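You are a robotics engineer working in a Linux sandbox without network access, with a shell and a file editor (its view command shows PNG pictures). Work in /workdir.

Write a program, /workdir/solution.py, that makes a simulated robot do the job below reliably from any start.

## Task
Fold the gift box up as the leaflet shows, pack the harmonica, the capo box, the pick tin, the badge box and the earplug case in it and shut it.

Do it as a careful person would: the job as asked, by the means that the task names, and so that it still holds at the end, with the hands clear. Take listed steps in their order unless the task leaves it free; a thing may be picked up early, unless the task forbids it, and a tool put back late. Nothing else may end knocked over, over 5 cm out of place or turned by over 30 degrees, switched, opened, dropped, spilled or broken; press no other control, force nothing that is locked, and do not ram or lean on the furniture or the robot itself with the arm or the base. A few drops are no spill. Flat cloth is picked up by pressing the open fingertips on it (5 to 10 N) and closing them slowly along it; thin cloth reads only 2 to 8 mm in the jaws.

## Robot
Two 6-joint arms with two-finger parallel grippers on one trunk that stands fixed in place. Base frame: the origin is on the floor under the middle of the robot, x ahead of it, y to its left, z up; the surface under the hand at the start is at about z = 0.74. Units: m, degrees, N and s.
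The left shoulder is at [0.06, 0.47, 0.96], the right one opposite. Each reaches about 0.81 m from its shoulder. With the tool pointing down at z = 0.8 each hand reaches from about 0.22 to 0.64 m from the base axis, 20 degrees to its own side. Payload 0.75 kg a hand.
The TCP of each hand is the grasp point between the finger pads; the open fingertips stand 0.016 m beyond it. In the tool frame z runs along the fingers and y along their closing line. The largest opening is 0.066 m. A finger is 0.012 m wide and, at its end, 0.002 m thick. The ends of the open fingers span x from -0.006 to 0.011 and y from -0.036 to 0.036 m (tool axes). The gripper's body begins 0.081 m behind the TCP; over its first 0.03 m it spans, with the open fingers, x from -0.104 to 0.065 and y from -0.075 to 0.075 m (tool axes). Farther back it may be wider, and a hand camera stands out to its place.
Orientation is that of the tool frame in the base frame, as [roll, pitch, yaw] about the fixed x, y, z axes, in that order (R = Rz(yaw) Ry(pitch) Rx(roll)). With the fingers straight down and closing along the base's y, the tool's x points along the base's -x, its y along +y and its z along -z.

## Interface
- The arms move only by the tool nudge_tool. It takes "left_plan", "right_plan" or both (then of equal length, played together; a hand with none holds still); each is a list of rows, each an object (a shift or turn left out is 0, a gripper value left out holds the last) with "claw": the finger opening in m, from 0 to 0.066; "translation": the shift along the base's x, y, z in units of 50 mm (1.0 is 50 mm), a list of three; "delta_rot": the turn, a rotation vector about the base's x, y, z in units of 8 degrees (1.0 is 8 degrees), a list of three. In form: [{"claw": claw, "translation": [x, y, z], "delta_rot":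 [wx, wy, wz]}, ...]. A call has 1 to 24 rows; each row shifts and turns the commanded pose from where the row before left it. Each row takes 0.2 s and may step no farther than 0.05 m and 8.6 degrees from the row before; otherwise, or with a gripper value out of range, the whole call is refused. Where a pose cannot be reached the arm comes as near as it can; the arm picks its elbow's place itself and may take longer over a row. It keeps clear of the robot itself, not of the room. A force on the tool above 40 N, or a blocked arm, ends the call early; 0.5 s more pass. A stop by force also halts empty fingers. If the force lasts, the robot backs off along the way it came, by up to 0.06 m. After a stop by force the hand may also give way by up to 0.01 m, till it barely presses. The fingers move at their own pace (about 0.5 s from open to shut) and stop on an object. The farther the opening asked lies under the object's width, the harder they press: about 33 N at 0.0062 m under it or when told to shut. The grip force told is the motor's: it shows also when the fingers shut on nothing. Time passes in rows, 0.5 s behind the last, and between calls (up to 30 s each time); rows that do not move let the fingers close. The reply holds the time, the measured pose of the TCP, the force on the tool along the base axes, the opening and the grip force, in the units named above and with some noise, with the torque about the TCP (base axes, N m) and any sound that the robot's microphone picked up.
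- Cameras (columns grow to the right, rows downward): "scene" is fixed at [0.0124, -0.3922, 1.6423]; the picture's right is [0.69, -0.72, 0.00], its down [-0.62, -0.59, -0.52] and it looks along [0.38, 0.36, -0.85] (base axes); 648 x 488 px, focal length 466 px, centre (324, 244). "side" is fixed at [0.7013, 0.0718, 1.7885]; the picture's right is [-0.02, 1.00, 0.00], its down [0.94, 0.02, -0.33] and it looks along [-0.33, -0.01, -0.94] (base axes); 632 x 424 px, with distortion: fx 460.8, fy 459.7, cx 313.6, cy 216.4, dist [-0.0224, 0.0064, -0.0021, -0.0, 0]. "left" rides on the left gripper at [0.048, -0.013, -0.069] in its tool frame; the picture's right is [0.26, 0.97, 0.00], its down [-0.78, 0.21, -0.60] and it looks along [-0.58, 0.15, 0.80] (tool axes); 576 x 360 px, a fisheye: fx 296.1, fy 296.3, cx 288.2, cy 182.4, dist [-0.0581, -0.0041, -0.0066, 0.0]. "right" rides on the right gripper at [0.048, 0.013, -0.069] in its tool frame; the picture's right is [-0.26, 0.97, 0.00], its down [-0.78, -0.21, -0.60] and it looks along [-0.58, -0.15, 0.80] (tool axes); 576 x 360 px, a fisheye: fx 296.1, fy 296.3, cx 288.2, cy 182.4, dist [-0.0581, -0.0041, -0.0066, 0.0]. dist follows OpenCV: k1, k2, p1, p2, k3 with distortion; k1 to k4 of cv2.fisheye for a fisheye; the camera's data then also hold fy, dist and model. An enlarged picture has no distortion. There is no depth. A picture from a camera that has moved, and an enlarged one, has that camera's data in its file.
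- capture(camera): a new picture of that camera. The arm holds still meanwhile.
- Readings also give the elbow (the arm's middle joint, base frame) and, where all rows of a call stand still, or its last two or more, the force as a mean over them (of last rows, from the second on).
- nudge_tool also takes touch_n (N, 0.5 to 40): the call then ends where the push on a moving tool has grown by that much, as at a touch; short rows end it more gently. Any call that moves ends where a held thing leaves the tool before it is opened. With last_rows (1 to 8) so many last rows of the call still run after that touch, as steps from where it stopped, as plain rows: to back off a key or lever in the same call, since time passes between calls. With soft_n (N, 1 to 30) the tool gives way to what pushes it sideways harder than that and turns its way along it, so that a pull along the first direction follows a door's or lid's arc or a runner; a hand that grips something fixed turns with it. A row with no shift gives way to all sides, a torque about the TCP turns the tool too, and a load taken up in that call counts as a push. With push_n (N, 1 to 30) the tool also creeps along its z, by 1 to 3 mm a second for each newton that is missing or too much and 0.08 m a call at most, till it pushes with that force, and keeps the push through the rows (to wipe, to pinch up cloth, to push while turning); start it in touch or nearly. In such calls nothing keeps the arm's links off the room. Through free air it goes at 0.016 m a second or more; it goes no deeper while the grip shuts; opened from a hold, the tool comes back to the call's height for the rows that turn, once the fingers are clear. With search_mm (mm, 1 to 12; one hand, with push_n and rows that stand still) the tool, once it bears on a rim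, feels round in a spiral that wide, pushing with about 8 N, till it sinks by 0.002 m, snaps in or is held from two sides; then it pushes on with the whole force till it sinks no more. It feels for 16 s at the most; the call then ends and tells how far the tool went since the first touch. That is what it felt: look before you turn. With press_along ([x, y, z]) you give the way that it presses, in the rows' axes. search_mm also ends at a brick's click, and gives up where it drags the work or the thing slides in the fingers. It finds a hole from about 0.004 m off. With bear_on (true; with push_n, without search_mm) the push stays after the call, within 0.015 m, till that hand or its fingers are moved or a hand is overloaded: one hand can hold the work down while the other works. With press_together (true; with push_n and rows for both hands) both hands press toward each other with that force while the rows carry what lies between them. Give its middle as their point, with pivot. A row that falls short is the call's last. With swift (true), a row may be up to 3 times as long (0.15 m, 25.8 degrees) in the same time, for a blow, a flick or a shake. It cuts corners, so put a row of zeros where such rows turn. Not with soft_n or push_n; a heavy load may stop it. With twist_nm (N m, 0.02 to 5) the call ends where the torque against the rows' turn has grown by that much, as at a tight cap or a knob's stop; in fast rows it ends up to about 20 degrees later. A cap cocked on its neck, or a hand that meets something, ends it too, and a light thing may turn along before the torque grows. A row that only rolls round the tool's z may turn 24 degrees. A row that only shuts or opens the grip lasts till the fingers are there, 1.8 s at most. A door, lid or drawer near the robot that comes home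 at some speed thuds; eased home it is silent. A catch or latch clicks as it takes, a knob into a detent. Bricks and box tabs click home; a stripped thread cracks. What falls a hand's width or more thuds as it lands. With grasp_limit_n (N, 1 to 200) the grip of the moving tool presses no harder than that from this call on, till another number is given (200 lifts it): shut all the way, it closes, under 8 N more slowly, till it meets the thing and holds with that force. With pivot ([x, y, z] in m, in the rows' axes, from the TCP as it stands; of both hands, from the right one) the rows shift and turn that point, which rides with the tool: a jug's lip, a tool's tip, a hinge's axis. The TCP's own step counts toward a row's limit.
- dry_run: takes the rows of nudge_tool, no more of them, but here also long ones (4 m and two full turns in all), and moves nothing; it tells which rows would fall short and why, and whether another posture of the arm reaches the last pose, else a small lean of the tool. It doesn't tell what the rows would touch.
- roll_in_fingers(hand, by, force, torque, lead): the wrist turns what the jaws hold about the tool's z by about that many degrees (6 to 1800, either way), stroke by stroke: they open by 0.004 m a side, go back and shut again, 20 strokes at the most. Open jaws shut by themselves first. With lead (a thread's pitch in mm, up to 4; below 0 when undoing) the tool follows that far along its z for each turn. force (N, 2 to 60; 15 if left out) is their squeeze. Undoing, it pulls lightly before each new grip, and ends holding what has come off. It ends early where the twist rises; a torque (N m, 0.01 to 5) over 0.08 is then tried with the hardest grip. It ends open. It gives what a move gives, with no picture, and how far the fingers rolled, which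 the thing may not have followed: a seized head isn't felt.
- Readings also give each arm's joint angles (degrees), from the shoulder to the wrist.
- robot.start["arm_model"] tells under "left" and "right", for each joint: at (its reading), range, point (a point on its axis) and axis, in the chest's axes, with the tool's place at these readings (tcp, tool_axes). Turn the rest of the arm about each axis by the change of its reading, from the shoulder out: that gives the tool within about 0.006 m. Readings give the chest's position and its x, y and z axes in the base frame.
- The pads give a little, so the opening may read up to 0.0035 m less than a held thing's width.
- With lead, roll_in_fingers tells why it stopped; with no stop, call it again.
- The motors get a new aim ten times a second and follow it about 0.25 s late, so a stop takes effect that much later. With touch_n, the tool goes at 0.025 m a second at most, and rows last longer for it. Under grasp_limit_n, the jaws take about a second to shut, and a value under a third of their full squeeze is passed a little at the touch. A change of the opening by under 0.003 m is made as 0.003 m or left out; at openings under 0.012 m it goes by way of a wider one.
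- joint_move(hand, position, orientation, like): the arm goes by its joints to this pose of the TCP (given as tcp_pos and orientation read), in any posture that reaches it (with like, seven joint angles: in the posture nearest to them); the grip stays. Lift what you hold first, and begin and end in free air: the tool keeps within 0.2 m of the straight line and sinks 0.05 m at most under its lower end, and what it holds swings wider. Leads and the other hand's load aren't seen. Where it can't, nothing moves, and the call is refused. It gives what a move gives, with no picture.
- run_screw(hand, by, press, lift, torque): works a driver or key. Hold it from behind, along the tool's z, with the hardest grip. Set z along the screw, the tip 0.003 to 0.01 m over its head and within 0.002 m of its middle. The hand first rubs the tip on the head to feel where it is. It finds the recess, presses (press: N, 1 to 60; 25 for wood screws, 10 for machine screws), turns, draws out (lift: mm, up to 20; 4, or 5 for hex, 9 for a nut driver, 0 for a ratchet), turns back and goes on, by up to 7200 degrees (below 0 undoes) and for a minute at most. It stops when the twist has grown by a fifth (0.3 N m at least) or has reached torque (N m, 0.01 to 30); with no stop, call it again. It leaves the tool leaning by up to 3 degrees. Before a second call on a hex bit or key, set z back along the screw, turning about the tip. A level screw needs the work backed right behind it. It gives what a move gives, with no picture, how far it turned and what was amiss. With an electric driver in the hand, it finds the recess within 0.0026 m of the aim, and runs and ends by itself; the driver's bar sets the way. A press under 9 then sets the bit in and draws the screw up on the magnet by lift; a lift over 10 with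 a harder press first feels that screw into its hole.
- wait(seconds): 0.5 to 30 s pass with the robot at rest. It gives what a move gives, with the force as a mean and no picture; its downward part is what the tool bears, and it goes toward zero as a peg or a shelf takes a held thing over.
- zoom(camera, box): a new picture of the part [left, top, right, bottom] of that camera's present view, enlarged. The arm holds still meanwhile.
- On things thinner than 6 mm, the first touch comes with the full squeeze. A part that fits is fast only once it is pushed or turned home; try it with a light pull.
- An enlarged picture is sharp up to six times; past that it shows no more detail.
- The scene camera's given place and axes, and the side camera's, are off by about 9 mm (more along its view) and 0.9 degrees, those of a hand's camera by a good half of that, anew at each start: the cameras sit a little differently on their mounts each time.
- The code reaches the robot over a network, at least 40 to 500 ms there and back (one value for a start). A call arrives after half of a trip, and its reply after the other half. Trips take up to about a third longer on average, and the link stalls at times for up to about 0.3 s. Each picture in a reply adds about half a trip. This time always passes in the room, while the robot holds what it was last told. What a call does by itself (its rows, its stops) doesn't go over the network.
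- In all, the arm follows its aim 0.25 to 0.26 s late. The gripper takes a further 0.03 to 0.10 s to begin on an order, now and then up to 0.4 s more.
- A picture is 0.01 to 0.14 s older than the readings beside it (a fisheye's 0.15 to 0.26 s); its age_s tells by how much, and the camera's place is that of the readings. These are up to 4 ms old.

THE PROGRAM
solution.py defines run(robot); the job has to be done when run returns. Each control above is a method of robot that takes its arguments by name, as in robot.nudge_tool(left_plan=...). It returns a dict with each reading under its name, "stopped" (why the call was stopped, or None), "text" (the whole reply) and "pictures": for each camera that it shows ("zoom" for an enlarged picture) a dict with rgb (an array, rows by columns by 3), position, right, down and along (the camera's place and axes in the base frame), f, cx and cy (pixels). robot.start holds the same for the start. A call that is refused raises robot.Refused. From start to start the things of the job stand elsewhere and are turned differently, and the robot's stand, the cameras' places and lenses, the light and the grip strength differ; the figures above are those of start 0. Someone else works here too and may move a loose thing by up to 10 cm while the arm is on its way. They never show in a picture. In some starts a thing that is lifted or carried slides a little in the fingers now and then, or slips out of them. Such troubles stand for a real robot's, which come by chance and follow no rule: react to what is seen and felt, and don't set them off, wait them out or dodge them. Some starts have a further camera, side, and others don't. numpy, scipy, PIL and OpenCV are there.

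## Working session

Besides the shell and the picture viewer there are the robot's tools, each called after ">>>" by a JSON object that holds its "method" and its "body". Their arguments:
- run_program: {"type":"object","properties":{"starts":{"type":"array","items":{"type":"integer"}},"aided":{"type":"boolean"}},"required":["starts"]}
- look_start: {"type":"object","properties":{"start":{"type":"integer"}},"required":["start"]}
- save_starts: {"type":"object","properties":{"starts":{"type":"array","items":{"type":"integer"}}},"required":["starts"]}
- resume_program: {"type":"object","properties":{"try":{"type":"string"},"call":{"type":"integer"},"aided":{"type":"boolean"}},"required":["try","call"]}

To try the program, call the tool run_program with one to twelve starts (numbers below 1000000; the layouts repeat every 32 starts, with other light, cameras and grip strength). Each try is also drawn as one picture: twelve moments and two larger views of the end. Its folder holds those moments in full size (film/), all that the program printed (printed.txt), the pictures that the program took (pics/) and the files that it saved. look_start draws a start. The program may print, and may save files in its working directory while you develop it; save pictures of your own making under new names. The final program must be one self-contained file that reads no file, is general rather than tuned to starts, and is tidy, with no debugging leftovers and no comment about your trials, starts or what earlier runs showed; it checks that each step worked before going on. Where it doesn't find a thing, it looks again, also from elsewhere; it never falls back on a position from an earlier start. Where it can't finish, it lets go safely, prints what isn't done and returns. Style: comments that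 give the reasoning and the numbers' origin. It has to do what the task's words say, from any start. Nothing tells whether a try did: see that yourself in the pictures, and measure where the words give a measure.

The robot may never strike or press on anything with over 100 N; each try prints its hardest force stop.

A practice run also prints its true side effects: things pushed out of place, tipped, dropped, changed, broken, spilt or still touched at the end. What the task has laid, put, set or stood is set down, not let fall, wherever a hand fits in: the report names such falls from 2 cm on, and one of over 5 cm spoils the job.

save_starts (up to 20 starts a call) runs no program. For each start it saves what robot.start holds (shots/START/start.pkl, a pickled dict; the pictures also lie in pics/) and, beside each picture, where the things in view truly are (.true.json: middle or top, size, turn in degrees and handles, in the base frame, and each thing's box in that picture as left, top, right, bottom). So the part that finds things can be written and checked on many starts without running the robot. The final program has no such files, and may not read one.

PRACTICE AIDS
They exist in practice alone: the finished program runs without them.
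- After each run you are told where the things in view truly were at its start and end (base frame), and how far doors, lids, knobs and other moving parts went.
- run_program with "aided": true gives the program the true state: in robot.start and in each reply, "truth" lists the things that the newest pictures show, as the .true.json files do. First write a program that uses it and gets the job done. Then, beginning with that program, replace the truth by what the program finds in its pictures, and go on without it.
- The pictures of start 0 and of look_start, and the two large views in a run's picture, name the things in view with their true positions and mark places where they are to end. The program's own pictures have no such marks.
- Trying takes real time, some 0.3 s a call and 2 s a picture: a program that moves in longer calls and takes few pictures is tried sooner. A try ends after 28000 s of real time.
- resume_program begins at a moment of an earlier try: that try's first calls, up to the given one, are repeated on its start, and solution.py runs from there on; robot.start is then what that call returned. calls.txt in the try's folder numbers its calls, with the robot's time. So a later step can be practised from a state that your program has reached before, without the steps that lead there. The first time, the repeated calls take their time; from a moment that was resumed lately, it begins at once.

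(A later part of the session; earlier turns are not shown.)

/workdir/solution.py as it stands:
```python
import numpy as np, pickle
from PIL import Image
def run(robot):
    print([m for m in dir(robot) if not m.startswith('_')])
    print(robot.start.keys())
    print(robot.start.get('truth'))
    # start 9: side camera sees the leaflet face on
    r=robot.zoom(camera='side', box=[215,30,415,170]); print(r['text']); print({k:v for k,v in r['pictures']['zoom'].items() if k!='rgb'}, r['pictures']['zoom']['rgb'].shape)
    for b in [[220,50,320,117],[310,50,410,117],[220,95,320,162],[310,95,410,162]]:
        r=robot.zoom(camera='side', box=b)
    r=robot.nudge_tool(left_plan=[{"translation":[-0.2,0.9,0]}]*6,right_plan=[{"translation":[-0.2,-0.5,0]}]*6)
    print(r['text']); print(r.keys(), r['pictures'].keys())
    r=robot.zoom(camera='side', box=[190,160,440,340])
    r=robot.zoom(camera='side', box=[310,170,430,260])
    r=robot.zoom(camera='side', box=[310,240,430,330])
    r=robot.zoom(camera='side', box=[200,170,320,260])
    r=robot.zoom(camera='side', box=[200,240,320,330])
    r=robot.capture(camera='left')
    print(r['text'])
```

```bash
cd /workdir; cat > mont.py <<'E'
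import sys
from PIL import Image, ImageDraw
def mont(files,out,cols,scale=1.0,label=True):
    ims=[Image.open(f).convert('RGB') for f in files]
    ims=[im.resize((int(im.width*scale),int(im.height*scale)),Image.LANCZOS) for im in ims]
    w=max(i.width for i in ims); h=max(i.height for i in ims)
    W=Image.new('RGB',(cols*w,((len(ims)+cols-1)//cols)*h))
    for i,im in enumerate(ims):
        if label: ImageDraw.Draw(im).text((3,3),files[i].split('/')[-1][:-4],fill=(0,255,255))
        W.paste(im,((i%cols)*w,(i//cols)*h))
    W.save(out)
if __name__=='__main__':
    mont(sys.argv[4:],sys.argv[1],int(sys.argv[2]),float(sys.argv[3]))
E
python3 mont.py tmp/a.png 4 0.6 $(for i in $(seq 16 31); do echo shots/$i/pics/000_side.png; done)
```

```text
(no output)
```

View /workdir/tmp/a.png

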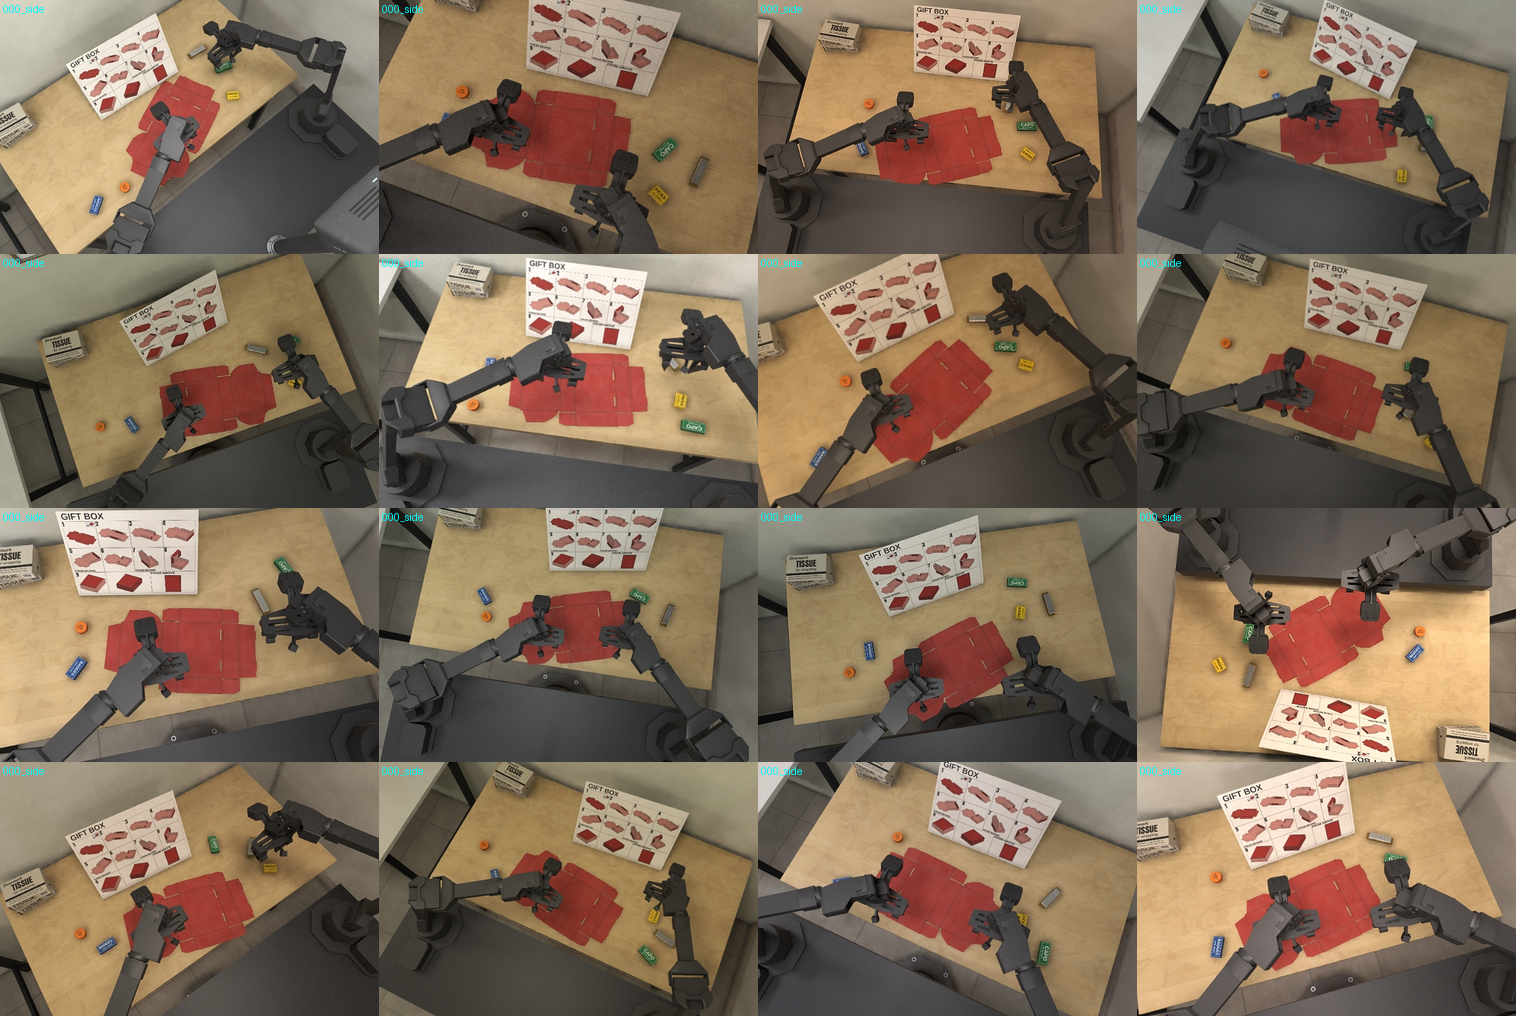

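```bash
cd /workdir; mkdir -p dev; cat > dev/base.py <<'E'
import numpy as np, pickle, cv2
from scipy.spatial.transform import Rotation as Rot
np.set_printoptions(precision=4,suppress=True,linewidth=200)
LOG=[]
def rpy(o): return Rot.from_euler('xyz',o,degrees=True).as_matrix()
def rv(v): return Rot.from_rotvec(np.radians(v)).as_matrix()
def rvec(R): return np.degrees(Rot.from_matrix(R).as_rotvec())
DOWN=np.diag([-1.,1,-1])
class Dev:
    def __init__(s,robot):
        s.r=robot; s.last=robot.start; s.n=0
        s.cmd={h:s.meas(h) for h in ('left','right')}
        LOG.append(('start',{},s.strip(robot.start)))
    def strip(s,r):
        d=dict(r); d['pictures']={c:{k:v for k,v in p.items() if k!='rgb'} for c,p in r.get('pictures',{}).items()}; return d
    def call(s,name,**kw):
        r=getattr(s.r,name)(**kw); s.n+=1
        if 'left_tcp_pos' in r: s.last=r
        LOG.append((name,kw,s.strip(r))); return r
    def meas(s,h): return np.array(s.last[h+'_tcp_pos']),rpy(s.last[h+'_orientation'])
    def rows(s,h,p,R,n,claw=None):
        p0,R0=s.cmd[h]; d=(np.array(p)-p0)/n/0.05; w=rvec(R@R0.T)/n/8
        row={'translation':d.tolist(),'delta_rot':w.tolist()}
        if claw is not None: row['claw']=claw
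        s.cmd[h]=(np.array(p,float),R); return [row]*n
    def go(s,tg,step=0.04,ang=8,claw={},**kw):
        tg={h:(np.array(p,float),s.cmd[h][1] if R is None else R) for h,(p,R) in tg.items()}
        n=max([1]+[int(np.ceil(max(np.linalg.norm(p-s.cmd[h][0])/step,np.linalg.norm(rvec(R@s.cmd[h][1].T))/ang))) for h,(p,R) in tg.items()])
        plans={h:s.rows(h,p,R,n,claw.get(h)) for h,(p,R) in tg.items()}
        for i in range(0,n,24):
            r=s.call('nudge_tool',**{h+'_plan':v[i:i+24] for h,v in plans.items()},**kw)
            if r['stopped']: print('STOPPED',r['stopped']); break
        return r
    def show(s,h,tag=''):
        p,R=s.meas(h); c,C=s.cmd[h]
        print(s.n,tag,h,'p',p,'err mm',np.round((p-c)*1000,1),'rot',np.round(rvec(R@C.T),1),'F',s.last[h+'_contact_force'],'gap',s.last[h+'_finger_gap'])
    def save(s): pickle.dump(LOG,open('log.pkl','wb'))
E
cat > dev/e1.py <<'E'
def run(robot):
    d=Dev(robot)
    d.go({'left':([0.25,0.42,1.05],DOWN),'right':([0.25,-0.42,1.05],DOWN)}); d.show('left'); d.show('right')
    for i in range(3):
        d.go({'left':d.cmd['left']}); d.show('left','zero')
    for i in range(8):
        d.go({'left':(d.cmd['left'][0]+[0.001,0,0],None)}); d.show('left','x+1')
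    for i in range(8):
        d.go({'left':(d.cmd['left'][0]+[0,0,-0.002],None)}); d.show('left','z-2')
    for i in range(8):
        d.go({'left':(d.cmd['left'][0]+[0,0.002,0],None)}); d.show('left','y+2')
    d.call('wait',seconds=3); d.show('left','wait')
    d.call('capture',camera='side')
    for x in (150,240,330):
        for y in (140,200,260,):
            d.call('zoom',camera='side',box=[x,y,x+105,y+70])
    d.save()
E
cat dev/base.py dev/e1.py > solution.py
```

```text
(no output)
```

>>> {"method": "run_program", "body": {"starts": [14], "aided": true}}

```text
start 14: the program ran to its end; ended at 38 s after 39 calls; force stops 0; side effects: none; picture: runs/004_start14/film.png
truly, at the start (base frame, m): gift box middle [0.45, -0.046, 0.741], turned 0.0 degrees; harmonica middle [0.602, -0.294, 0.75], turned 70.0 degrees; gift box inside top [0.45, -0.044, 0.743], turned 0.0 degrees; capo box middle [0.415, -0.333, 0.75], turned -49.0 degrees; pick tin middle [0.323, -0.424, 0.749], turned -166.0 degrees; badge box middle [0.508, 0.413, 0.749], turned -138.0 degrees; earplug case middle [0.592, 0.328, 0.75], turned -113.0 degrees; gift box left back ear middle [0.326, 0.056, 0.741], turned to 0.0 degrees (shut 90.0, open 0.0); gift box left lid wing middle [0.337, 0.158, 0.741], turned to 0.0 degrees (shut 90.0, open 0.0); gift box inner wall middle [0.451, -0.209, 0.741], turned to -0.0 degrees (shut 90.0, open 0.0); gift box back wall middle [0.449, 0.057, 0.741], turned to -0.0 degrees (shut 90.0, open 0.0); gift box wall top middle [0.451, -0.179, 0.741], turned to -0.0 degrees (shut 90.0, open 0.0); gift box left side middle [0.327, -0.047, 0.741], turned to 0.0 degrees (shut 90.0, open 0.0); gift box front wall middle [0.451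, -0.149, 0.741], turned to -0.0 degrees (shut 90.0, open 0.0); gift box lid middle [0.449, 0.155, 0.741], turned to 0.0 degrees (shut 90.0, open 0.0); gift box left front ear middle [0.328, -0.149, 0.741], turned to -0.0 degrees (shut 90.0, open 0.0)
truly, at the end (base frame, m): gift box middle [0.45, -0.046, 0.741], turned 0.0 degrees; harmonica middle [0.602, -0.294, 0.75], turned 70.0 degrees; gift box inside top [0.45, -0.044, 0.743], turned 0.0 degrees; capo box middle [0.415, -0.333, 0.75], turned -49.0 degrees; pick tin middle [0.323, -0.424, 0.749], turned -166.0 degrees; badge box middle [0.508, 0.413, 0.749], turned -138.0 degrees; earplug case middle [0.592, 0.328, 0.75], turned -113.0 degrees; gift box lid flap middle [0.448, 0.249, 0.741], turned to 0.0 degrees (shut 90.0, open 0.0); gift box left lid wing middle [0.337, 0.158, 0.741], turned to 0.0 degrees (shut 90.0, open 0.0); gift box left front ear middle [0.328, -0.149, 0.741], turned to -0.0 degrees (shut 90.0, open 0.0); gift box inner wall middle [0.451, -0.209, 0.741], turned to -0.0 degrees (shut 90.0, open 0.0); gift box wall top middle [0.451, -0.179, 0.741], turned to -0.0 degrees (shut 90.0, open 0.0)
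truly, parts that move: gift box left back ear turns from 90 (shut) to 0 (open) degrees: 0 at the start, 0 to 0 on the way, 0 at the end; gift box left lid wing turns from 90 (shut) to 0 (open) degrees: 0 at the start, 0 to 0 on the way, 0 at the end; gift box inner wall turns from 90 (shut) to 0 (open) degrees: -0 at the start, -0 to -0 on the way, -0 at the end; gift box back wall turns from 90 (shut) to 0 (open) degrees: -0 at the start, -0 to -0 on the way, -0 at the end; gift box wall top turns from 90 (shut) to 0 (open) degrees: -0 at the start, -0 to -0 on the way, -0 at the end; gift box left side turns from 90 (shut) to 0 (open) degrees: 0 at the start, 0 to 0 on the way, 0 at the end; gift box front wall turns from 90 (shut) to 0 (open) degrees: -0 at the start, -0 to -0 on the way, -0 at the end; gift box lid turns from 90 (shut) to 0 (open) degrees: 0 at the start, 0 to 0 on the way, 0 at the end
.6  0.9  6.1] rot [-0.9  0.1  0.2] F [-0.7, -1.4, -1.7] gap 0.066
8 x+1 left p [0.2515 0.4212 1.0563] err mm [-2.5  1.2  6.3] rot [-0.9  0.1  0.2] F [-2.5, -1.2, -4.3] gap 0.066
9 x+1 left p [0.2518 0.4214 1.0565] err mm [-3.2  1.4  6.5] rot [-0.9 -0.   0.2] F [-6.7, -0.3, -5.8] gap 0.066
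10 x+1 left p [0.252  0.4214 1.0567] err mm [-4.   1.4  6.7] rot [-0.9 -0.   0.2] F [-5.7, 1.1, -3.6] gap 0.066
11 x+1 left p [0.2526 0.4212 1.0568] err mm [-4.4  1.2  6.8] rot [-0.9 -0.1  0.2] F [-8.6, 1.3, -6.8] gap 0.066
12 x+1 left p [0.2536 0.4212 1.056 ] err mm [-4.4  1.2  6. ] rot [-0.9  0.1  0.2] F [-9.8, 0.5, -6.4] gap 0.066
13 z-2 left p [0.2548 0.4216 1.0561] err mm [-3.2  1.6  8.1] rot [-1.  -0.2  0.2] F [-6.3, 0.1, -0.9] gap 0.066
14 z-2 left p [0.2562 0.4213 1.0561] err mm [-1.8  1.3 10.1] rot [-1.1 -0.6  0.2] F [-2.0, 0.6, 4.7] gap 0.066
15 z-2 left p [0.2569 0.4209 1.055 ] err mm [-1.1  0.9 11. ] rot [-1.1 -0.8  0.2] F [0.9, 0.6, 7.5] gap 0.066
16 z-2 left p [0.2575 0.4207 1.0541] err mm [-0.5  0.7 12.1] rot [-1.2 -0.9  0.2] F [-0.5, 0.8, 7.5] gap 0.066
17 z-2 left p [0.2569 0.4209 1.0514] err mm [-1.1  0.9 11.4] rot [-1.1 -0.7  0.2] F [0.7, -1.0, 8.2] gap 0.066
18 z-2 left p [0.257  0.421  1.0493] err mm [-1.   1.  11.3] rot [-1.1 -0.7  0.2] F [-0.7, -1.4, 6.0] gap 0.066
19 z-2 left p [0.2572 0.4209 1.047 ] err mm [-0.8  0.9 11. ] rot [-1.1 -0.8  0.2] F [-0.9, -1.8, 6.7] gap 0.066
20 z-2 left p [0.2572 0.421  1.0455] err mm [-0.8  1.  11.5] rot [-1.1 -0.7  0.2] F [1.1, 2.1, 8.0] gap 0.066
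21 y+2 left p [0.2574 0.422  1.045 ] err mm [-0.6  0.  11. ] rot [-1.1 -0.7  0.2] F [0.0, -2.3, 7.6] gap 0.066
22 y+2 left p [0.2579 0.4239 1.0446] err mm [-0.1 -0.1 10.6] rot [-1.1 -0.7  0.3] F [0.7, -3.0, 7.1] gap 0.066
23 y+2 left p [0.2584 0.4262 1.0442] err mm [ 0.4  0.2 10.2] rot [-1.1 -0.7  0.2] F [1.8, -2.2, 5.1] gap 0.066
24 y+2 left p [0.2585 0.428  1.044 ] err mm [ 0.5  0.  10. ] rot [-1.1 -0.7  0.2] F [3.1, -2.5, 6.3] gap 0.066
25 y+2 left p [0.2588 0.4302 1.0438] err mm [0.8 0.2 9.8] rot [-1.1 -0.6  0.3] F [3.9, -2.6, 3.6] gap 0.066
26 y+2 left p [0.259  0.432  1.0434] err mm [1.  0.  9.4] rot [-1.1 -0.6  0.2] F [4.4, -2.2, 4.1] gap 0.066
27 y+2 left p [0.2593 0.4344 1.0431] err mm [1.3 0.4 9.1] rot [-1.1 -0.6  0.2] F [4.5, -2.9, 3.8] gap 0.066
28 y+2 left p [0.2592 0.4362 1.0432] err mm [1.2 0.2 9.2] rot [-1.1 -0.5  0.3] F [4.8, -2.3, 5.4] gap 0.066
29 wait left p [0.2586 0.4366 1.0424] err mm [0.6 0.6 8.4] rot [-1.1 -0.4  0.3] F [3.1, -2.2, 3.3] gap 0.066
```

```bash
cd /workdir; head -8 runs/004_start14/printed.txt; ls runs/004_start14 runs/004_start14/pics | tr '\n' ' '; cat > tmp/rect.py <<'E'
import json,glob,numpy as np,cv2
from PIL import Image
s=2.4 # px per mm
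X,Y=np.meshgrid(np.arange(-170,170,1/s),np.arange(-210,335,1/s),indexing='ij')
a=np.radians(0.3); P=np.stack([0.45+(np.cos(a)*X-np.sin(a)*Y)/1000,-0.046+(np.sin(a)*X+np.cos(a)*Y)/1000,0*X+0.7425],-1)
out=np.zeros(X.shape+(3,),np.uint8)
for f in sorted(glob.glob('runs/004_start14/pics/*zoom.json')):
    c=json.load(open(f)); im=np.array(Image.open(f[:-4]+'png').convert('RGB'))
    d=P-c['position']; z=d@c['along']; u=d@c['right']/z*c['f']+c['cx']; v=d@c['down']/z*c['f']+c['cy']
    m=(u>2)&(v>2)&(u<im.shape[1]-3)&(v<im.shape[0]-3)
    w=cv2.remap(im,u.astype('f'),v.astype('f'),cv2.INTER_CUBIC); out[m]=w[m]
Image.fromarray(out).save('tmp/rect.png')
E
python3 tmp/rect.py
```

```text
1  left p [0.2521 0.4182 1.0565] err mm [ 2.1 -1.8  6.5] rot [-0.9 -0.   0.1] F [10.7, -3.3, 4.6] gap 0.066
1  right p [ 0.2532 -0.4182  1.0537] err mm [3.2 1.8 3.7] rot [ 0.4 -0.  -0. ] F [10.4, 4.6, 3.5] gap 0.066
2 zero left p [0.2518 0.4199 1.0563] err mm [ 1.8 -0.1  6.3] rot [-0.9 -0.   0.3] F [12.1, -5.2, 4.6] gap 0.066
3 zero left p [0.2516 0.42   1.0561] err mm [1.6 0.  6.1] rot [-0.9  0.1  0.3] F [10.4, -4.5, 4.1] gap 0.066
4 zero left p [0.2514 0.4201 1.056 ] err mm [1.4 0.1 6. ] rot [-0.9  0.1  0.3] F [9.7, -3.3, 4.2] gap 0.066
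5 x+1 left p [0.2514 0.4208 1.056 ] err mm [0.4 0.8 6. ] rot [-0.9  0.1  0.2] F [5.7, -2.8, 0.3] gap 0.066
6 x+1 left p [0.2513 0.4208 1.0561] err mm [-0.7  0.8  6.1] rot [-0.9  0.1  0.2] F [2.8, -2.4, 0.1] gap 0.066
7 x+1 left p [0.2514 0.4209 1.0561] err mm [-1.6  0.9  6.1] rot [-0.9  0.1  0.2] F [-0.7, -1.4, -1.7] gap 0.066
runs/004_start14: calls.txt film film.png log.pkl pics printed.txt solution.py  runs/004_start14/pics: 000_left.json 000_left.png 000_right.json 000_right.png 000_scene.json 000_scene.png 000_side.json 000_side.png 036_side.json 036_side.png 037_zoom.json 037_zoom.png 038_zoom.json 038_zoom.png 039_zoom.json 039_zoom.png 040_zoom.json 040_zoom.png 041_zoom.json 041_zoom.png 042_zoom.json 042_zoom.png 043_zoom.json 043_zoom.png 044_zoom.json 044_zoom.png 045_zoom.json 045_zoom.png 
```

View /workdir/tmp/rect.png

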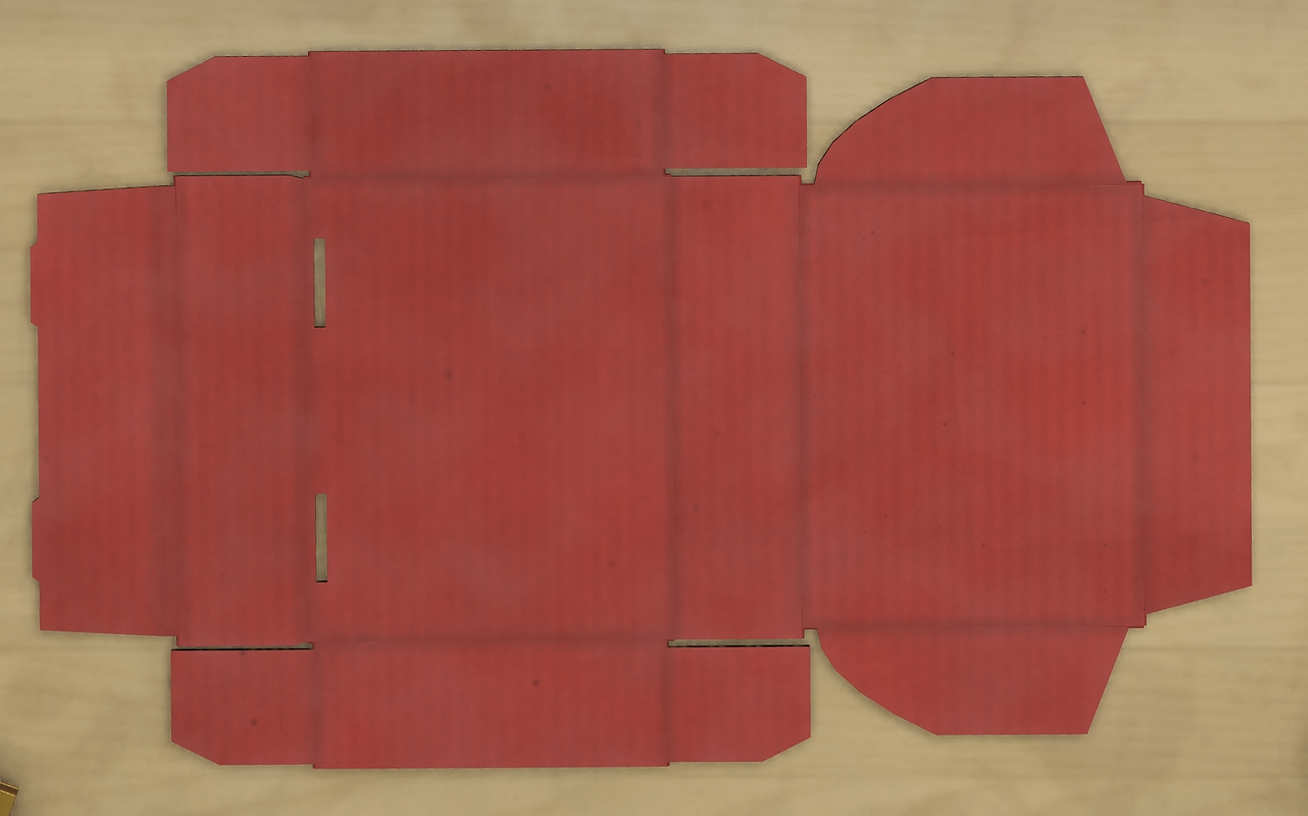

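```bash
cd /workdir; python3 - <<'E'
import numpy as np,cv2
from PIL import Image
im=np.array(Image.open('tmp/rect.png')).astype(float)
m=((im[...,1]/(im[...,0]+1))<0.62).astype('u1')
cs,h=cv2.findContours(m,cv2.RETR_CCOMP,cv2.CHAIN_APPROX_NONE)
cs=sorted(cs,key=cv2.contourArea,reverse=True)[:3]
a=np.radians(0.33)
for c in cs:
    p=cv2.approxPolyDP(c,1.3,True)[:,0].astype(float)
    y=(p[:,0]-490)/2.4; x=(p[:,1]-408.7)/2.4
    x2=x*np.cos(a)+y*np.sin(a); y2=-x*np.sin(a)+y*np.cos(a)
    print(' '.join(f'({u:.1f},{v:.1f})' for u,v in zip(x2*1.003,y2*1.003)))
E
```

```text
(-90.4,-188.8) (-70.8,-188.9) (-68.3,-191.9) (-37.3,-191.6) (-35.2,-188.7) (35.4,-188.7) (37.9,-191.6) (68.8,-191.8) (71.8,-188.5) (91.0,-188.6) (93.8,-132.2) (95.1,-131.4) (98.0,-131.4) (98.4,-130.1) (98.3,-82.9) (96.6,-78.3) (97.5,-75.4) (100.0,-75.4) (100.1,-133.9) (138.1,-133.7) (147.8,-114.1) (147.6,-75.7) (149.7,-74.4) (149.7,71.0) (149.3,73.5) (147.7,74.4) (147.5,113.7) (137.1,132.9) (99.9,132.7) (99.4,113.9) (100.0,75.9) (99.2,73.8) (97.5,73.8) (96.3,76.8) (96.6,129.8) (93.2,130.3) (92.4,131.1) (92.4,134.0) (93.7,136.5) (100.4,137.8) (109.2,143.1) (119.3,153.9) (127.7,166.9) (136.6,184.4) (137.0,248.3) (95.3,264.8) (92.8,266.5) (92.8,272.4) (91.6,273.2) (87.8,273.2) (86.5,274.9) (75.5,317.6) (-75.4,317.6) (-76.2,316.8) (-87.3,274.2) (-88.2,273.4) (-92.3,273.4) (-93.6,272.2) (-93.6,265.9) (-137.2,248.6) (-137.6,247.8) (-137.6,185.5) (-128.5,167.1) (-119.4,153.2) (-110.6,143.6) (-101.9,137.7) (-94.0,135.9) (-93.2,130.9) (-94.4,130.1) (-96.9,130.1) (-96.8,76.6) (-98.5,73.3) (-100.6,74.1) (-100.7,132.6) (-137.9,132.4) (-148.0,112.4) (-147.8,74.4) (-149.9,73.2) (-149.9,-74.8) (-147.8,-75.6) (-148.1,-114.1) (-137.7,-134.2) (-100.1,-134.0) (-100.2,-75.5) (-97.7,-75.5) (-96.9,-78.4) (-98.1,-82.6) (-98.4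,-130.7) (-97.6,-131.9) (-95.9,-131.5) (-93.8,-132.8) (-94.3,-136.1) (-91.6,-181.3)
(-72.2,-72.3) (-71.3,-68.5) (-37.0,-68.3) (-35.0,-69.2) (-35.4,-73.8) (-71.3,-73.6)
(34.8,-72.9) (34.8,-69.2) (35.7,-68.3) (70.8,-68.5) (71.6,-69.4) (71.2,-73.5)
```

```bash
cd /workdir; cat > dev/e2.py <<'E'
def tool(az,tilt,spin=0):
    # fingers lean by tilt toward azimuth az; spin about own z
    return rv([0,0,az])@rv([0,-tilt,0])@DOWN@rv([0,0,spin])
def run(robot):
    d=Dev(robot)
    rng=np.random.default_rng(0)
    park={'left':([0.25,0.42,1.0],DOWN),'right':([0.25,-0.42,1.0],DOWN)}
    d.go(park)
    for h,sg in (('left',1),('right',-1)):
        for i in range(22):
            p=np.array([rng.uniform(0.28,0.48),rng.uniform(-0.12,0.12)+(0.05 if sg>0 else -0.08),rng.uniform(0.79,0.92)])
            az=np.degrees(np.arctan2(p[1]-sg*0.47,p[0]-0.06))
            R=tool(az+rng.uniform(-40,40),rng.uniform(5,40),rng.uniform(-60,60))
            d.go({h:(p,R)},claw={h:[0.066,0,0.03][i%3]}); d.call('wait',seconds=0.5); d.show(h)
            d.call('capture',camera=h)
        d.go({h:(d.cmd[h][0]+[0,0,0.1],None)})
        d.go({h:park[h]})
    d.save()
E
cat dev/base.py dev/e2.py > solution.py
```

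```text
(no output)
```

>>> {"method": "run_program", "body": {"starts": [23]}}

```text
start 23: the program ran to its end; ended at 157 s after 137 calls; force stops 0; side effects: none; picture: runs/005_start23/film.png
truly, at the start (base frame, m): gift box middle [0.388, -0.06, 0.741], turned -4.0 degrees; harmonica middle [0.428, -0.369, 0.75], turned -20.0 degrees; gift box inside top [0.388, -0.059, 0.743], turned -4.0 degrees; capo box middle [0.598, -0.346, 0.75], turned 98.0 degrees; pick tin middle [0.325, -0.477, 0.749], turned 149.0 degrees; badge box middle [0.291, 0.298, 0.749], turned 172.0 degrees; earplug case middle [0.473, 0.441, 0.75], turned -24.0 degrees; gift box inner wall middle [0.375, -0.222, 0.741], turned to -0.0 degrees (shut 90.0, open 0.0); gift box wall top middle [0.378, -0.193, 0.741], turned to -0.0 degrees (shut 90.0, open 0.0); gift box front wall middle [0.38, -0.163, 0.741], turned to -0.0 degrees (shut 90.0, open 0.0); gift box right front ear middle [0.503, -0.172, 0.741], turned to -0.0 degrees (shut 90.0, open 0.0); gift box left front ear middle [0.257, -0.153, 0.741], turned to -0.0 degrees (shut 90.0, open 0.0); gift box left back ear middle [0.273, 0.051, 0.741], turned to 0.0 degrees (shut 90.0, open 0.0); gift box left lid wing middle [0.291, 0.152, 0.741], turned to 0.0 degrees (shut 90.0, open 0.0); gift box left side middle [0.265, -0.051, 0.741], turned to 0.0 degrees (shut 90.0, open 0.0); gift box back wall middle [0.395, 0.043, 0.741], turned to -0.0 degrees (shut 90.0, open 0.0)
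truly, at the end (base frame, m): gift box middle [0.374, -0.043, 0.742], turned -6.0 degrees; harmonica middle [0.428, -0.369, 0.75], turned -20.0 degrees; gift box inside top [0.375, -0.041, 0.743], turned -6.0 degrees; capo box middle [0.598, -0.346, 0.75], turned 98.0 degrees; pick tin middle [0.325, -0.477, 0.749], turned 149.0 degrees; badge box middle [0.291, 0.3, 0.749], turned 176.0 degrees; earplug case middle [0.473, 0.441, 0.75], turned -24.0 degrees; gift box lid flap middle [0.404, 0.25, 0.742], turned to 0.0 degrees (shut 90.0, open 0.0); gift box left lid wing middle [0.284, 0.172, 0.742], turned to 0.0 degrees (shut 90.0, open 0.0); gift box inner wall middle [0.358, -0.205, 0.742], turned to 0.0 degrees (shut 90.0, open 0.0); gift box wall top middle [0.361, -0.175, 0.741], turned to 0.0 degrees (shut 90.0, open 0.0); gift box lid middle [0.395, 0.157, 0.741], turned to 0.0 degrees (shut 90.0, open 0.0); gift box left front ear middle [0.242, -0.133, 0.742], turned to 0.0 degrees (shut 90.0, open 0.0); gift box front wall middle [0.364, -0.146, 0.741], turned to 0.0 degrees (shut 90.0, open 0.0); gift box left back ear middle [0.262, 0.072, 0.742], turned to 0.0 degrees (shut 90.0, open 0.0); gift box right front ear middle [0.486, -0.158, 0.742], turned to 0.0 degrees (shut 90.0, open 0.0)
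truly, parts that move: gift box inner wall turns from 90 (shut) to 0 (open) degrees: -0 at the start, -0 to -0 on the way, 0 at the end; gift box wall top turns from 90 (shut) to 0 (open) degrees: -0 at the start, -0 to -0 on the way, 0 at the end; gift box front wall turns from 90 (shut) to 0 (open) degrees: -0 at the start, -0 to -0 on the way, 0 at the end; gift box right front ear turns from 90 (shut) to 0 (open) degrees: -0 at the start, -0 to -0 on the way, 0 at the end; gift box left front ear turns from 90 (shut) to 0 (open) degrees: -0 at the start, -0 to -0 on the way, 0 at the end; gift box left back ear turns from 90 (shut) to 0 (open) degrees: 0 at the start, 0 to 0 on the way, 0 at the end; gift box left lid wing turns from 90 (shut) to 0 (open) degrees: 0 at the start, 0 to 0 on the way, 0 at the end; gift box left side turns from 90 (shut) to 0 (open) degrees: 0 at the start, 0 to 0 on the way, 0 at the end
0.066
71  right p [ 0.4409 -0.0723  0.824 ] err mm [-1.  -6.8 -3.5] rot [-0.3  0.4  0.1] F [-8.3, -11.4, 4.6] gap 0.066
74  right p [ 0.4659 -0.1138  0.8431] err mm [ -5.9  -2.5 -18.7] rot [-0.8  2.5  0.6] F [6.0, 6.9, -7.6] gap 0.0
77  right p [0.3592 0.0142 0.7927] err mm [-2.1 -4.2 -2.9] rot [ 0.2 -0.2  0.2] F [-10.7, -16.4, 2.4] gap 0.03
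80  right p [ 0.2793 -0.118   0.7915] err mm [-2.7 -5.6 -8.7] rot [-0.6  1.   0.1] F [8.1, 11.0, -6.5] gap 0.066
83  right p [ 0.4653 -0.169   0.8998] err mm [-3.5  0.6 -2.6] rot [0.2 0.1 0.4] F [-13.1, -11.6, -0.4] gap 0.0
86  right p [0.3759 0.0296 0.8877] err mm [-1.9 -4.8 -3.1] rot [-0.6 -0.5 -0. ] F [-7.9, -14.9, 0.5] gap 0.03
89  right p [ 0.4518 -0.0789  0.8335] err mm [-4.5 -1.5 -1.3] rot [-0.3  1.5  0.3] F [-15.6, -12.8, 0.5] gap 0.066
92  right p [ 0.4549 -0.0093  0.8603] err mm [ -1.1  -4.3 -16.5] rot [-0.6  1.5  0.5] F [11.8, 8.2, -1.6] gap 0.0
95  right p [ 0.4461 -0.1433  0.7934] err mm [ -6.   -2.6 -15. ] rot [-0.7  2.9  0.9] F [13.0, 9.2, -7.0] gap 0.03
98  right p [0.3583 0.0132 0.8605] err mm [-0.8 -5.3 -2.5] rot [0.1 0.5 0.1] F [-12.0, -19.6, -1.1] gap 0.066
101  right p [ 0.3827 -0.179   0.9074] err mm [ -2.   -0.3 -10.3] rot [-0.5  0.9  0.4] F [8.9, 8.4, -3.9] gap 0.0
104  right p [ 0.4723 -0.0646  0.8288] err mm [-3.4 -6.2 -2.8] rot [-0.1  1.1  0.1] F [-11.6, -12.9, 4.8] gap 0.03
107  right p [ 0.396  -0.0585  0.8994] err mm [  0.5  -3.  -15.7] rot [-1.7  0.1  0.3] F [11.0, 15.3, -3.1] gap 0.066
110  right p [ 0.3162 -0.1086  0.803 ] err mm [ 0.8 -1.7  4.8] rot [ 1.   0.4 -0.2] F [0.8, 1.6, 3.1] gap 0.0
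113  right p [ 0.4489 -0.0915  0.8938] err mm [ -5.8  -4.9 -14.8] rot [-1.2  2.5  0.8] F [-5.4, -2.3, -4.7] gap 0.03
116  right p [ 0.2958 -0.1876  0.899 ] err mm [ 1.1 -4.5 -4. ] rot [-0.5  1.6  0.6] F [9.4, 8.8, -4.5] gap 0.066
119  right p [ 0.411  -0.1266  0.8827] err mm [-3.7 -2.9  0.3] rot [ 0.  -0.1  0.3] F [-6.7, -6.4, 0.9] gap 0.0
122  right p [ 0.2987 -0.0637  0.8213] err mm [ 0.2 -2.6  5.7] rot [ 0.7 -0.2 -0.3] F [2.0, 2.5, 6.5] gap 0.03
125  right p [0.3143 0.0245 0.8922] err mm [-2.3 -6.6 -1.9] rot [-0.2  0.7 -0.1] F [-6.6, -14.3, 1.6] gap 0.066
128  right p [0.4074 0.0151 0.7971] err mm [-3.6 -4.2 -1.4] rot [-0.2  1.6  0.4] F [-12.3, -14.1, 2.6] gap 0.0
131  right p [ 0.4727 -0.0179  0.8294] err mm [ -6.1  -5.4 -23.7] rot [-1.3  2.6  0.8] F [13.3, 16.2, -4.9] gap 0.03
134  right p [ 0.4222 -0.0156  0.875 ] err mm [  0.5  -5.  -18.9] rot [-1.   1.6  0.8] F [12.4, 15.5, -4.9] gap 0.066
```

```bash
cd /workdir; head -24 runs/005_start23/printed.txt | cut -c1-130; python3 mont.py tmp/a.png 4 0.62 $(ls runs/005_start23/pics/*left.png | sed -n 2,17p)
```

```text
3  left p [0.4021 0.0019 0.7945] err mm [-5.3  7.2 -0.8] rot [ 1.5  1.6 -0.5] F [-13.8, 15.8, 4.3] gap 0.066
6  left p [0.4019 0.0624 0.8186] err mm [  0.6 -42.7 -42.1] rot [ 21.2 -27.5 -74.4] F [9.1, -8.3, -10.3] gap 0.0
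9  left p [ 0.4389 -0.0616  0.8468] err mm [-12.6   0.3 -38.1] rot [  2.4 -11.4 -48.1] F [-14.9, 14.9, 2.2] gap 0.03
12  left p [0.332  0.0272 0.7663] err mm [ -7.9  -4.2 -27.4] rot [  3.4  -7.  -48.2] F [14.9, -15.4, 5.9] gap 0.0648
15  left p [0.3872 0.0283 0.8621] err mm [-15.9   6.2 -57.5] rot [  9.5   4.5 -49.3] F [-0.2, 1.9, -8.9] gap 0.0
18  left p [0.4039 0.0223 0.7765] err mm [-13.8  -1.  -31.1] rot [ -1.   -9.1 -48.7] F [3.3, -3.1, 6.9] gap 0.03
21  left p [0.3641 0.1431 0.8666] err mm [-13.1  -0.4 -44.8] rot [ -3.3  -7.2 -48.5] F [11.9, -10.4, -4.9] gap 0.066
24  left p [0.384  0.0142 0.8059] err mm [-14.9   3.1 -35. ] rot [ -4.7   5.8 -49.2] F [-14.3, 18.6, 2.8] gap 0.0
27  left p [0.2824 0.1318 0.8504] err mm [-14.4   2.  -41.9] rot [ -9.2 -21.2 -43.1] F [9.9, -9.6, -8.1] gap 0.03
30  left p [ 0.3341 -0.0309  0.8131] err mm [-13.1   3.  -35.4] rot [ -7.  -12.3 -47.4] F [-8.8, 17.1, 2.1] gap 0.066
33  left p [ 0.3453 -0.0198  0.7666] err mm [-15.6   2.6 -35.2] rot [  1.3   7.1 -48.9] F [-14.5, 20.2, 3.7] gap 0.0
36  left p [0.3032 0.1571 0.7952] err mm [-16.7   1.  -42.3] rot [ 14.8  -6.  -47.2] F [9.8, -10.5, -6.9] gap 0.03
39  left p [0.3494 0.1638 0.8104] err mm [-18.7   4.7 -44.6] rot [ 19.2   2.4 -46.5] F [-1.6, 2.6, -7.0] gap 0.066
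42  left p [0.4561 0.0399 0.8533] err mm [-13.7  -0.5 -35.2] rot [  9.6   3.6 -49.1] F [-20.6, 19.2, -1.0] gap 0.0
45  left p [0.3488 0.1071 0.8365] err mm [-14.1   0.8 -45.9] rot [ -5.5  11.  -48.2] F [14.4, -14.4, -4.4] gap 0.03
48  left p [0.4545 0.1548 0.7712] err mm [-11.   -7.5 -20.7] rot [ 21.7   9.7 -43.2] F [-2.0, -2.7, 15.6] gap 0.0656
51  left p [0.2957 0.1641 0.8674] err mm [-14.1   0.7 -38.3] rot [  0.4  -9.9 -48.6] F [9.4, -11.0, -4.7] gap 0.0
54  left p [0.4233 0.1533 0.7915] err mm [-17.1   1.7 -33.1] rot [ 11.4   8.1 -47.3] F [-13.5, 10.0, 1.9] gap 0.03
57  left p [0.2723 0.1076 0.8296] err mm [-15.8   1.9 -40.3] rot [-16.4 -12.9 -44.1] F [11.8, -8.7, -7.6] gap 0.066
60  left p [0.4147 0.0536 0.8773] err mm [-16.9   0.5 -33.5] rot [-11.9 -19.1 -43.7] F [-15.7, 10.3, 0.7] gap 0.0
63  left p [0.3336 0.0364 0.8677] err mm [-15.3   3.1 -47.9] rot [ -8.4  -2.6 -48.4] F [7.9, -9.8, -6.0] gap 0.03
66  left p [ 0.4413 -0.0152  0.7691] err mm [-16.3   0.6 -37.1] rot [  2.1  -2.4 -49.5] F [-16.1, 15.5, 4.0] gap 0.066
71  right p [ 0.4409 -0.0723  0.824 ] err mm [-1.  -6.8 -3.5] rot [-0.3  0.4  0.1] F [-8.3, -11.4, 4.6] gap 0.066
74  right p [ 0.4659 -0.1138  0.8431] err mm [ -5.9  -2.5 -18.7] rot [-0.8  2.5  0.6] F [6.0, 6.9, -7.6] gap 0.0
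```

View /workdir/tmp/a.png

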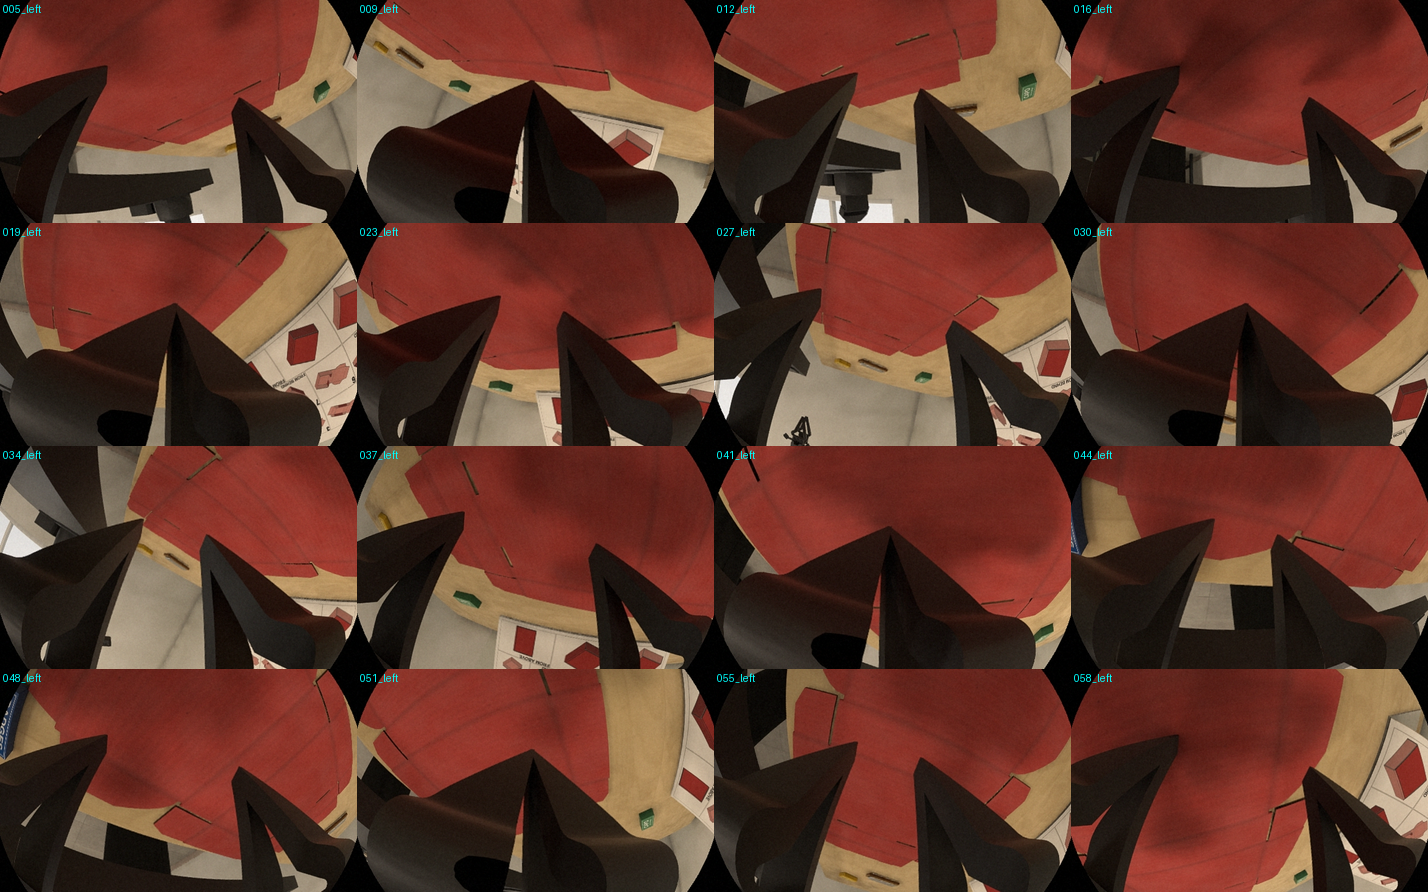

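```bash
cd /workdir; python3 - <<'E'
import pickle
L=pickle.load(open('runs/005_start23/log.pkl','rb'))
for i in (2,5,8,11):
    n,kw,r=L[i]; print(i,n,len(kw.get('left_plan',[])),kw.get('left_plan',[0])[0]); print('\n'.join(l for l in r['text'].split('\n') if not l.startswith(('right','chest')))); print()
import collections
print(collections.Counter(l.split(':')[0][:80] for n,kw,r in L for l in r['text'].split('\n')))
E
```

```text
2 nudge_tool 18 {'translation': [0.17488037496032313, -0.47250132077407897, -0.22741493543143845], 'delta_rot': [-0.11076716119703946, -0.2813313187511016, -0.9510643333053458], 'claw': 0.066}
time: 6.8
left_tcp_pos: [0.4016, 0.0032, 0.795]
left_orientation: [155.6, 21.7, 33.7]
left_contact_force: [-14.3, 13.8, 4.1]
left_torque: [-0.03, -0.36, 0.16]
left_finger_gap: 0.066
left_grasp_force: 0.0
left_joint angles: [45.7, 44.9, 0.0, 78.7, 38.3, 40.9, -121.9]
left_elbow: [0.237, 0.2882, 1.1301]
left joints allow a turn about the tool's z of: [50.0, -290.0]

5 nudge_tool 23 {'translation': [-0.005274071574656386, 0.09593944637637453, 0.0568214702424345], 'delta_rot': [-0.26887440619040676, 0.34727776342817424, 0.8715371945928491], 'claw': 0}
time: 11.2
left_tcp_pos: [0.4019, 0.0621, 0.8186]
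left_orientation: [-168.3, 44.9, 145.6]
left_contact_force: [10.7, -10.9, -10.9]
left_torque: [-0.22, -0.26, -0.1]
left_finger_gap: 0.0
left_grasp_force: 19.7
left_joint angles: [49.7, 29.7, 0.0, 111.5, 173.9, 7.2, -163.2]
left_elbow: [0.19, 0.3168, 1.191]
left hand out of reach, approached as far as the arm can: row 13 (row 13: joint 4 at its end (1 is at the shoulder); short by 0.002 m and 4.0 degrees)
left joints allow a turn about the tool's z of: [10.0, -340.0]

8 nudge_tool 16 {'translation': [0.06269212520509736, -0.20877329570356018, 0.030229948931734668], 'delta_rot': [0.2223249998084698, -0.24838091310812202, -0.92248574824158], 'claw': 0.03}
time: 15.7
left_tcp_pos: [0.4387, -0.0615, 0.8467]
left_orientation: [165.7, 28.7, 40.5]
left_contact_force: [-17.0, 18.0, 2.0]
left_torque: [-0.26, -0.09, 0.09]
left_finger_gap: 0.03
left_grasp_force: 0.1
left_joint angles: [46.1, 69.7, 0.0, 18.7, 29.2, 78.8, -92.3]
left_elbow: [0.2688, 0.2519, 1.008]
left hand out of reach, approached as far as the arm can: row 12 (row 12: joint 2 at its end (1 is at the shoulder); short by 0.003 m and 2.0 degrees)
left joints allow a turn about the tool's z of: [80.0, -260.0]

11 nudge_tool 5 {'translation': [-0.4461539088401476, 0.37353758005650634, -0.36469460314793034], 'delta_rot': [0.18609000882426524, -0.14796633539376236, -0.4668967437921075], 'claw': 0.066}
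time: 18.6
left_tcp_pos: [0.333, 0.0266, 0.7665]
left_orientation: [167.6, 20.1, 23.1]
left_contact_force: [16.3, -15.6, 5.9]
left_torque: [0.43, 0.23, -0.2]
left_finger_gap: 0.0648
left_grasp_force: 0.1
left_joint angles: [50.0, 44.9, 0.0, 82.1, 29.8, 50.3, -123.5]
left_elbow: [0.2229, 0.2761, 1.1301]
left joints allow a turn about the tool's z of: [50.0, -300.0]

Counter({'time': 94, 'left_tcp_pos': 94, 'left_orientation': 94, 'left_contact_force': 94, 'left_torque': 94, 'left_finger_gap': 94, 'left_grasp_force': 94, 'left_joint angles': 94, 'left_elbow': 94, 'right_tcp_pos': 94, 'right_orientation': 94, 'right_contact_force': 94, 'right_torque': 94, 'right_finger_gap': 94, 'right_grasp_force': 94, 'right_joint angles': 94, 'right_elbow': 94, 'chest position': 94, 'chest axes': 94, 'left_mean force': 44, 'right_mean force': 44, 'taken': 44, "left joints allow a turn about the tool's z of": 25, "right joints allow a turn about the tool's z of": 25, 'left hand out of reach, approached as far as the arm can': 2})
```

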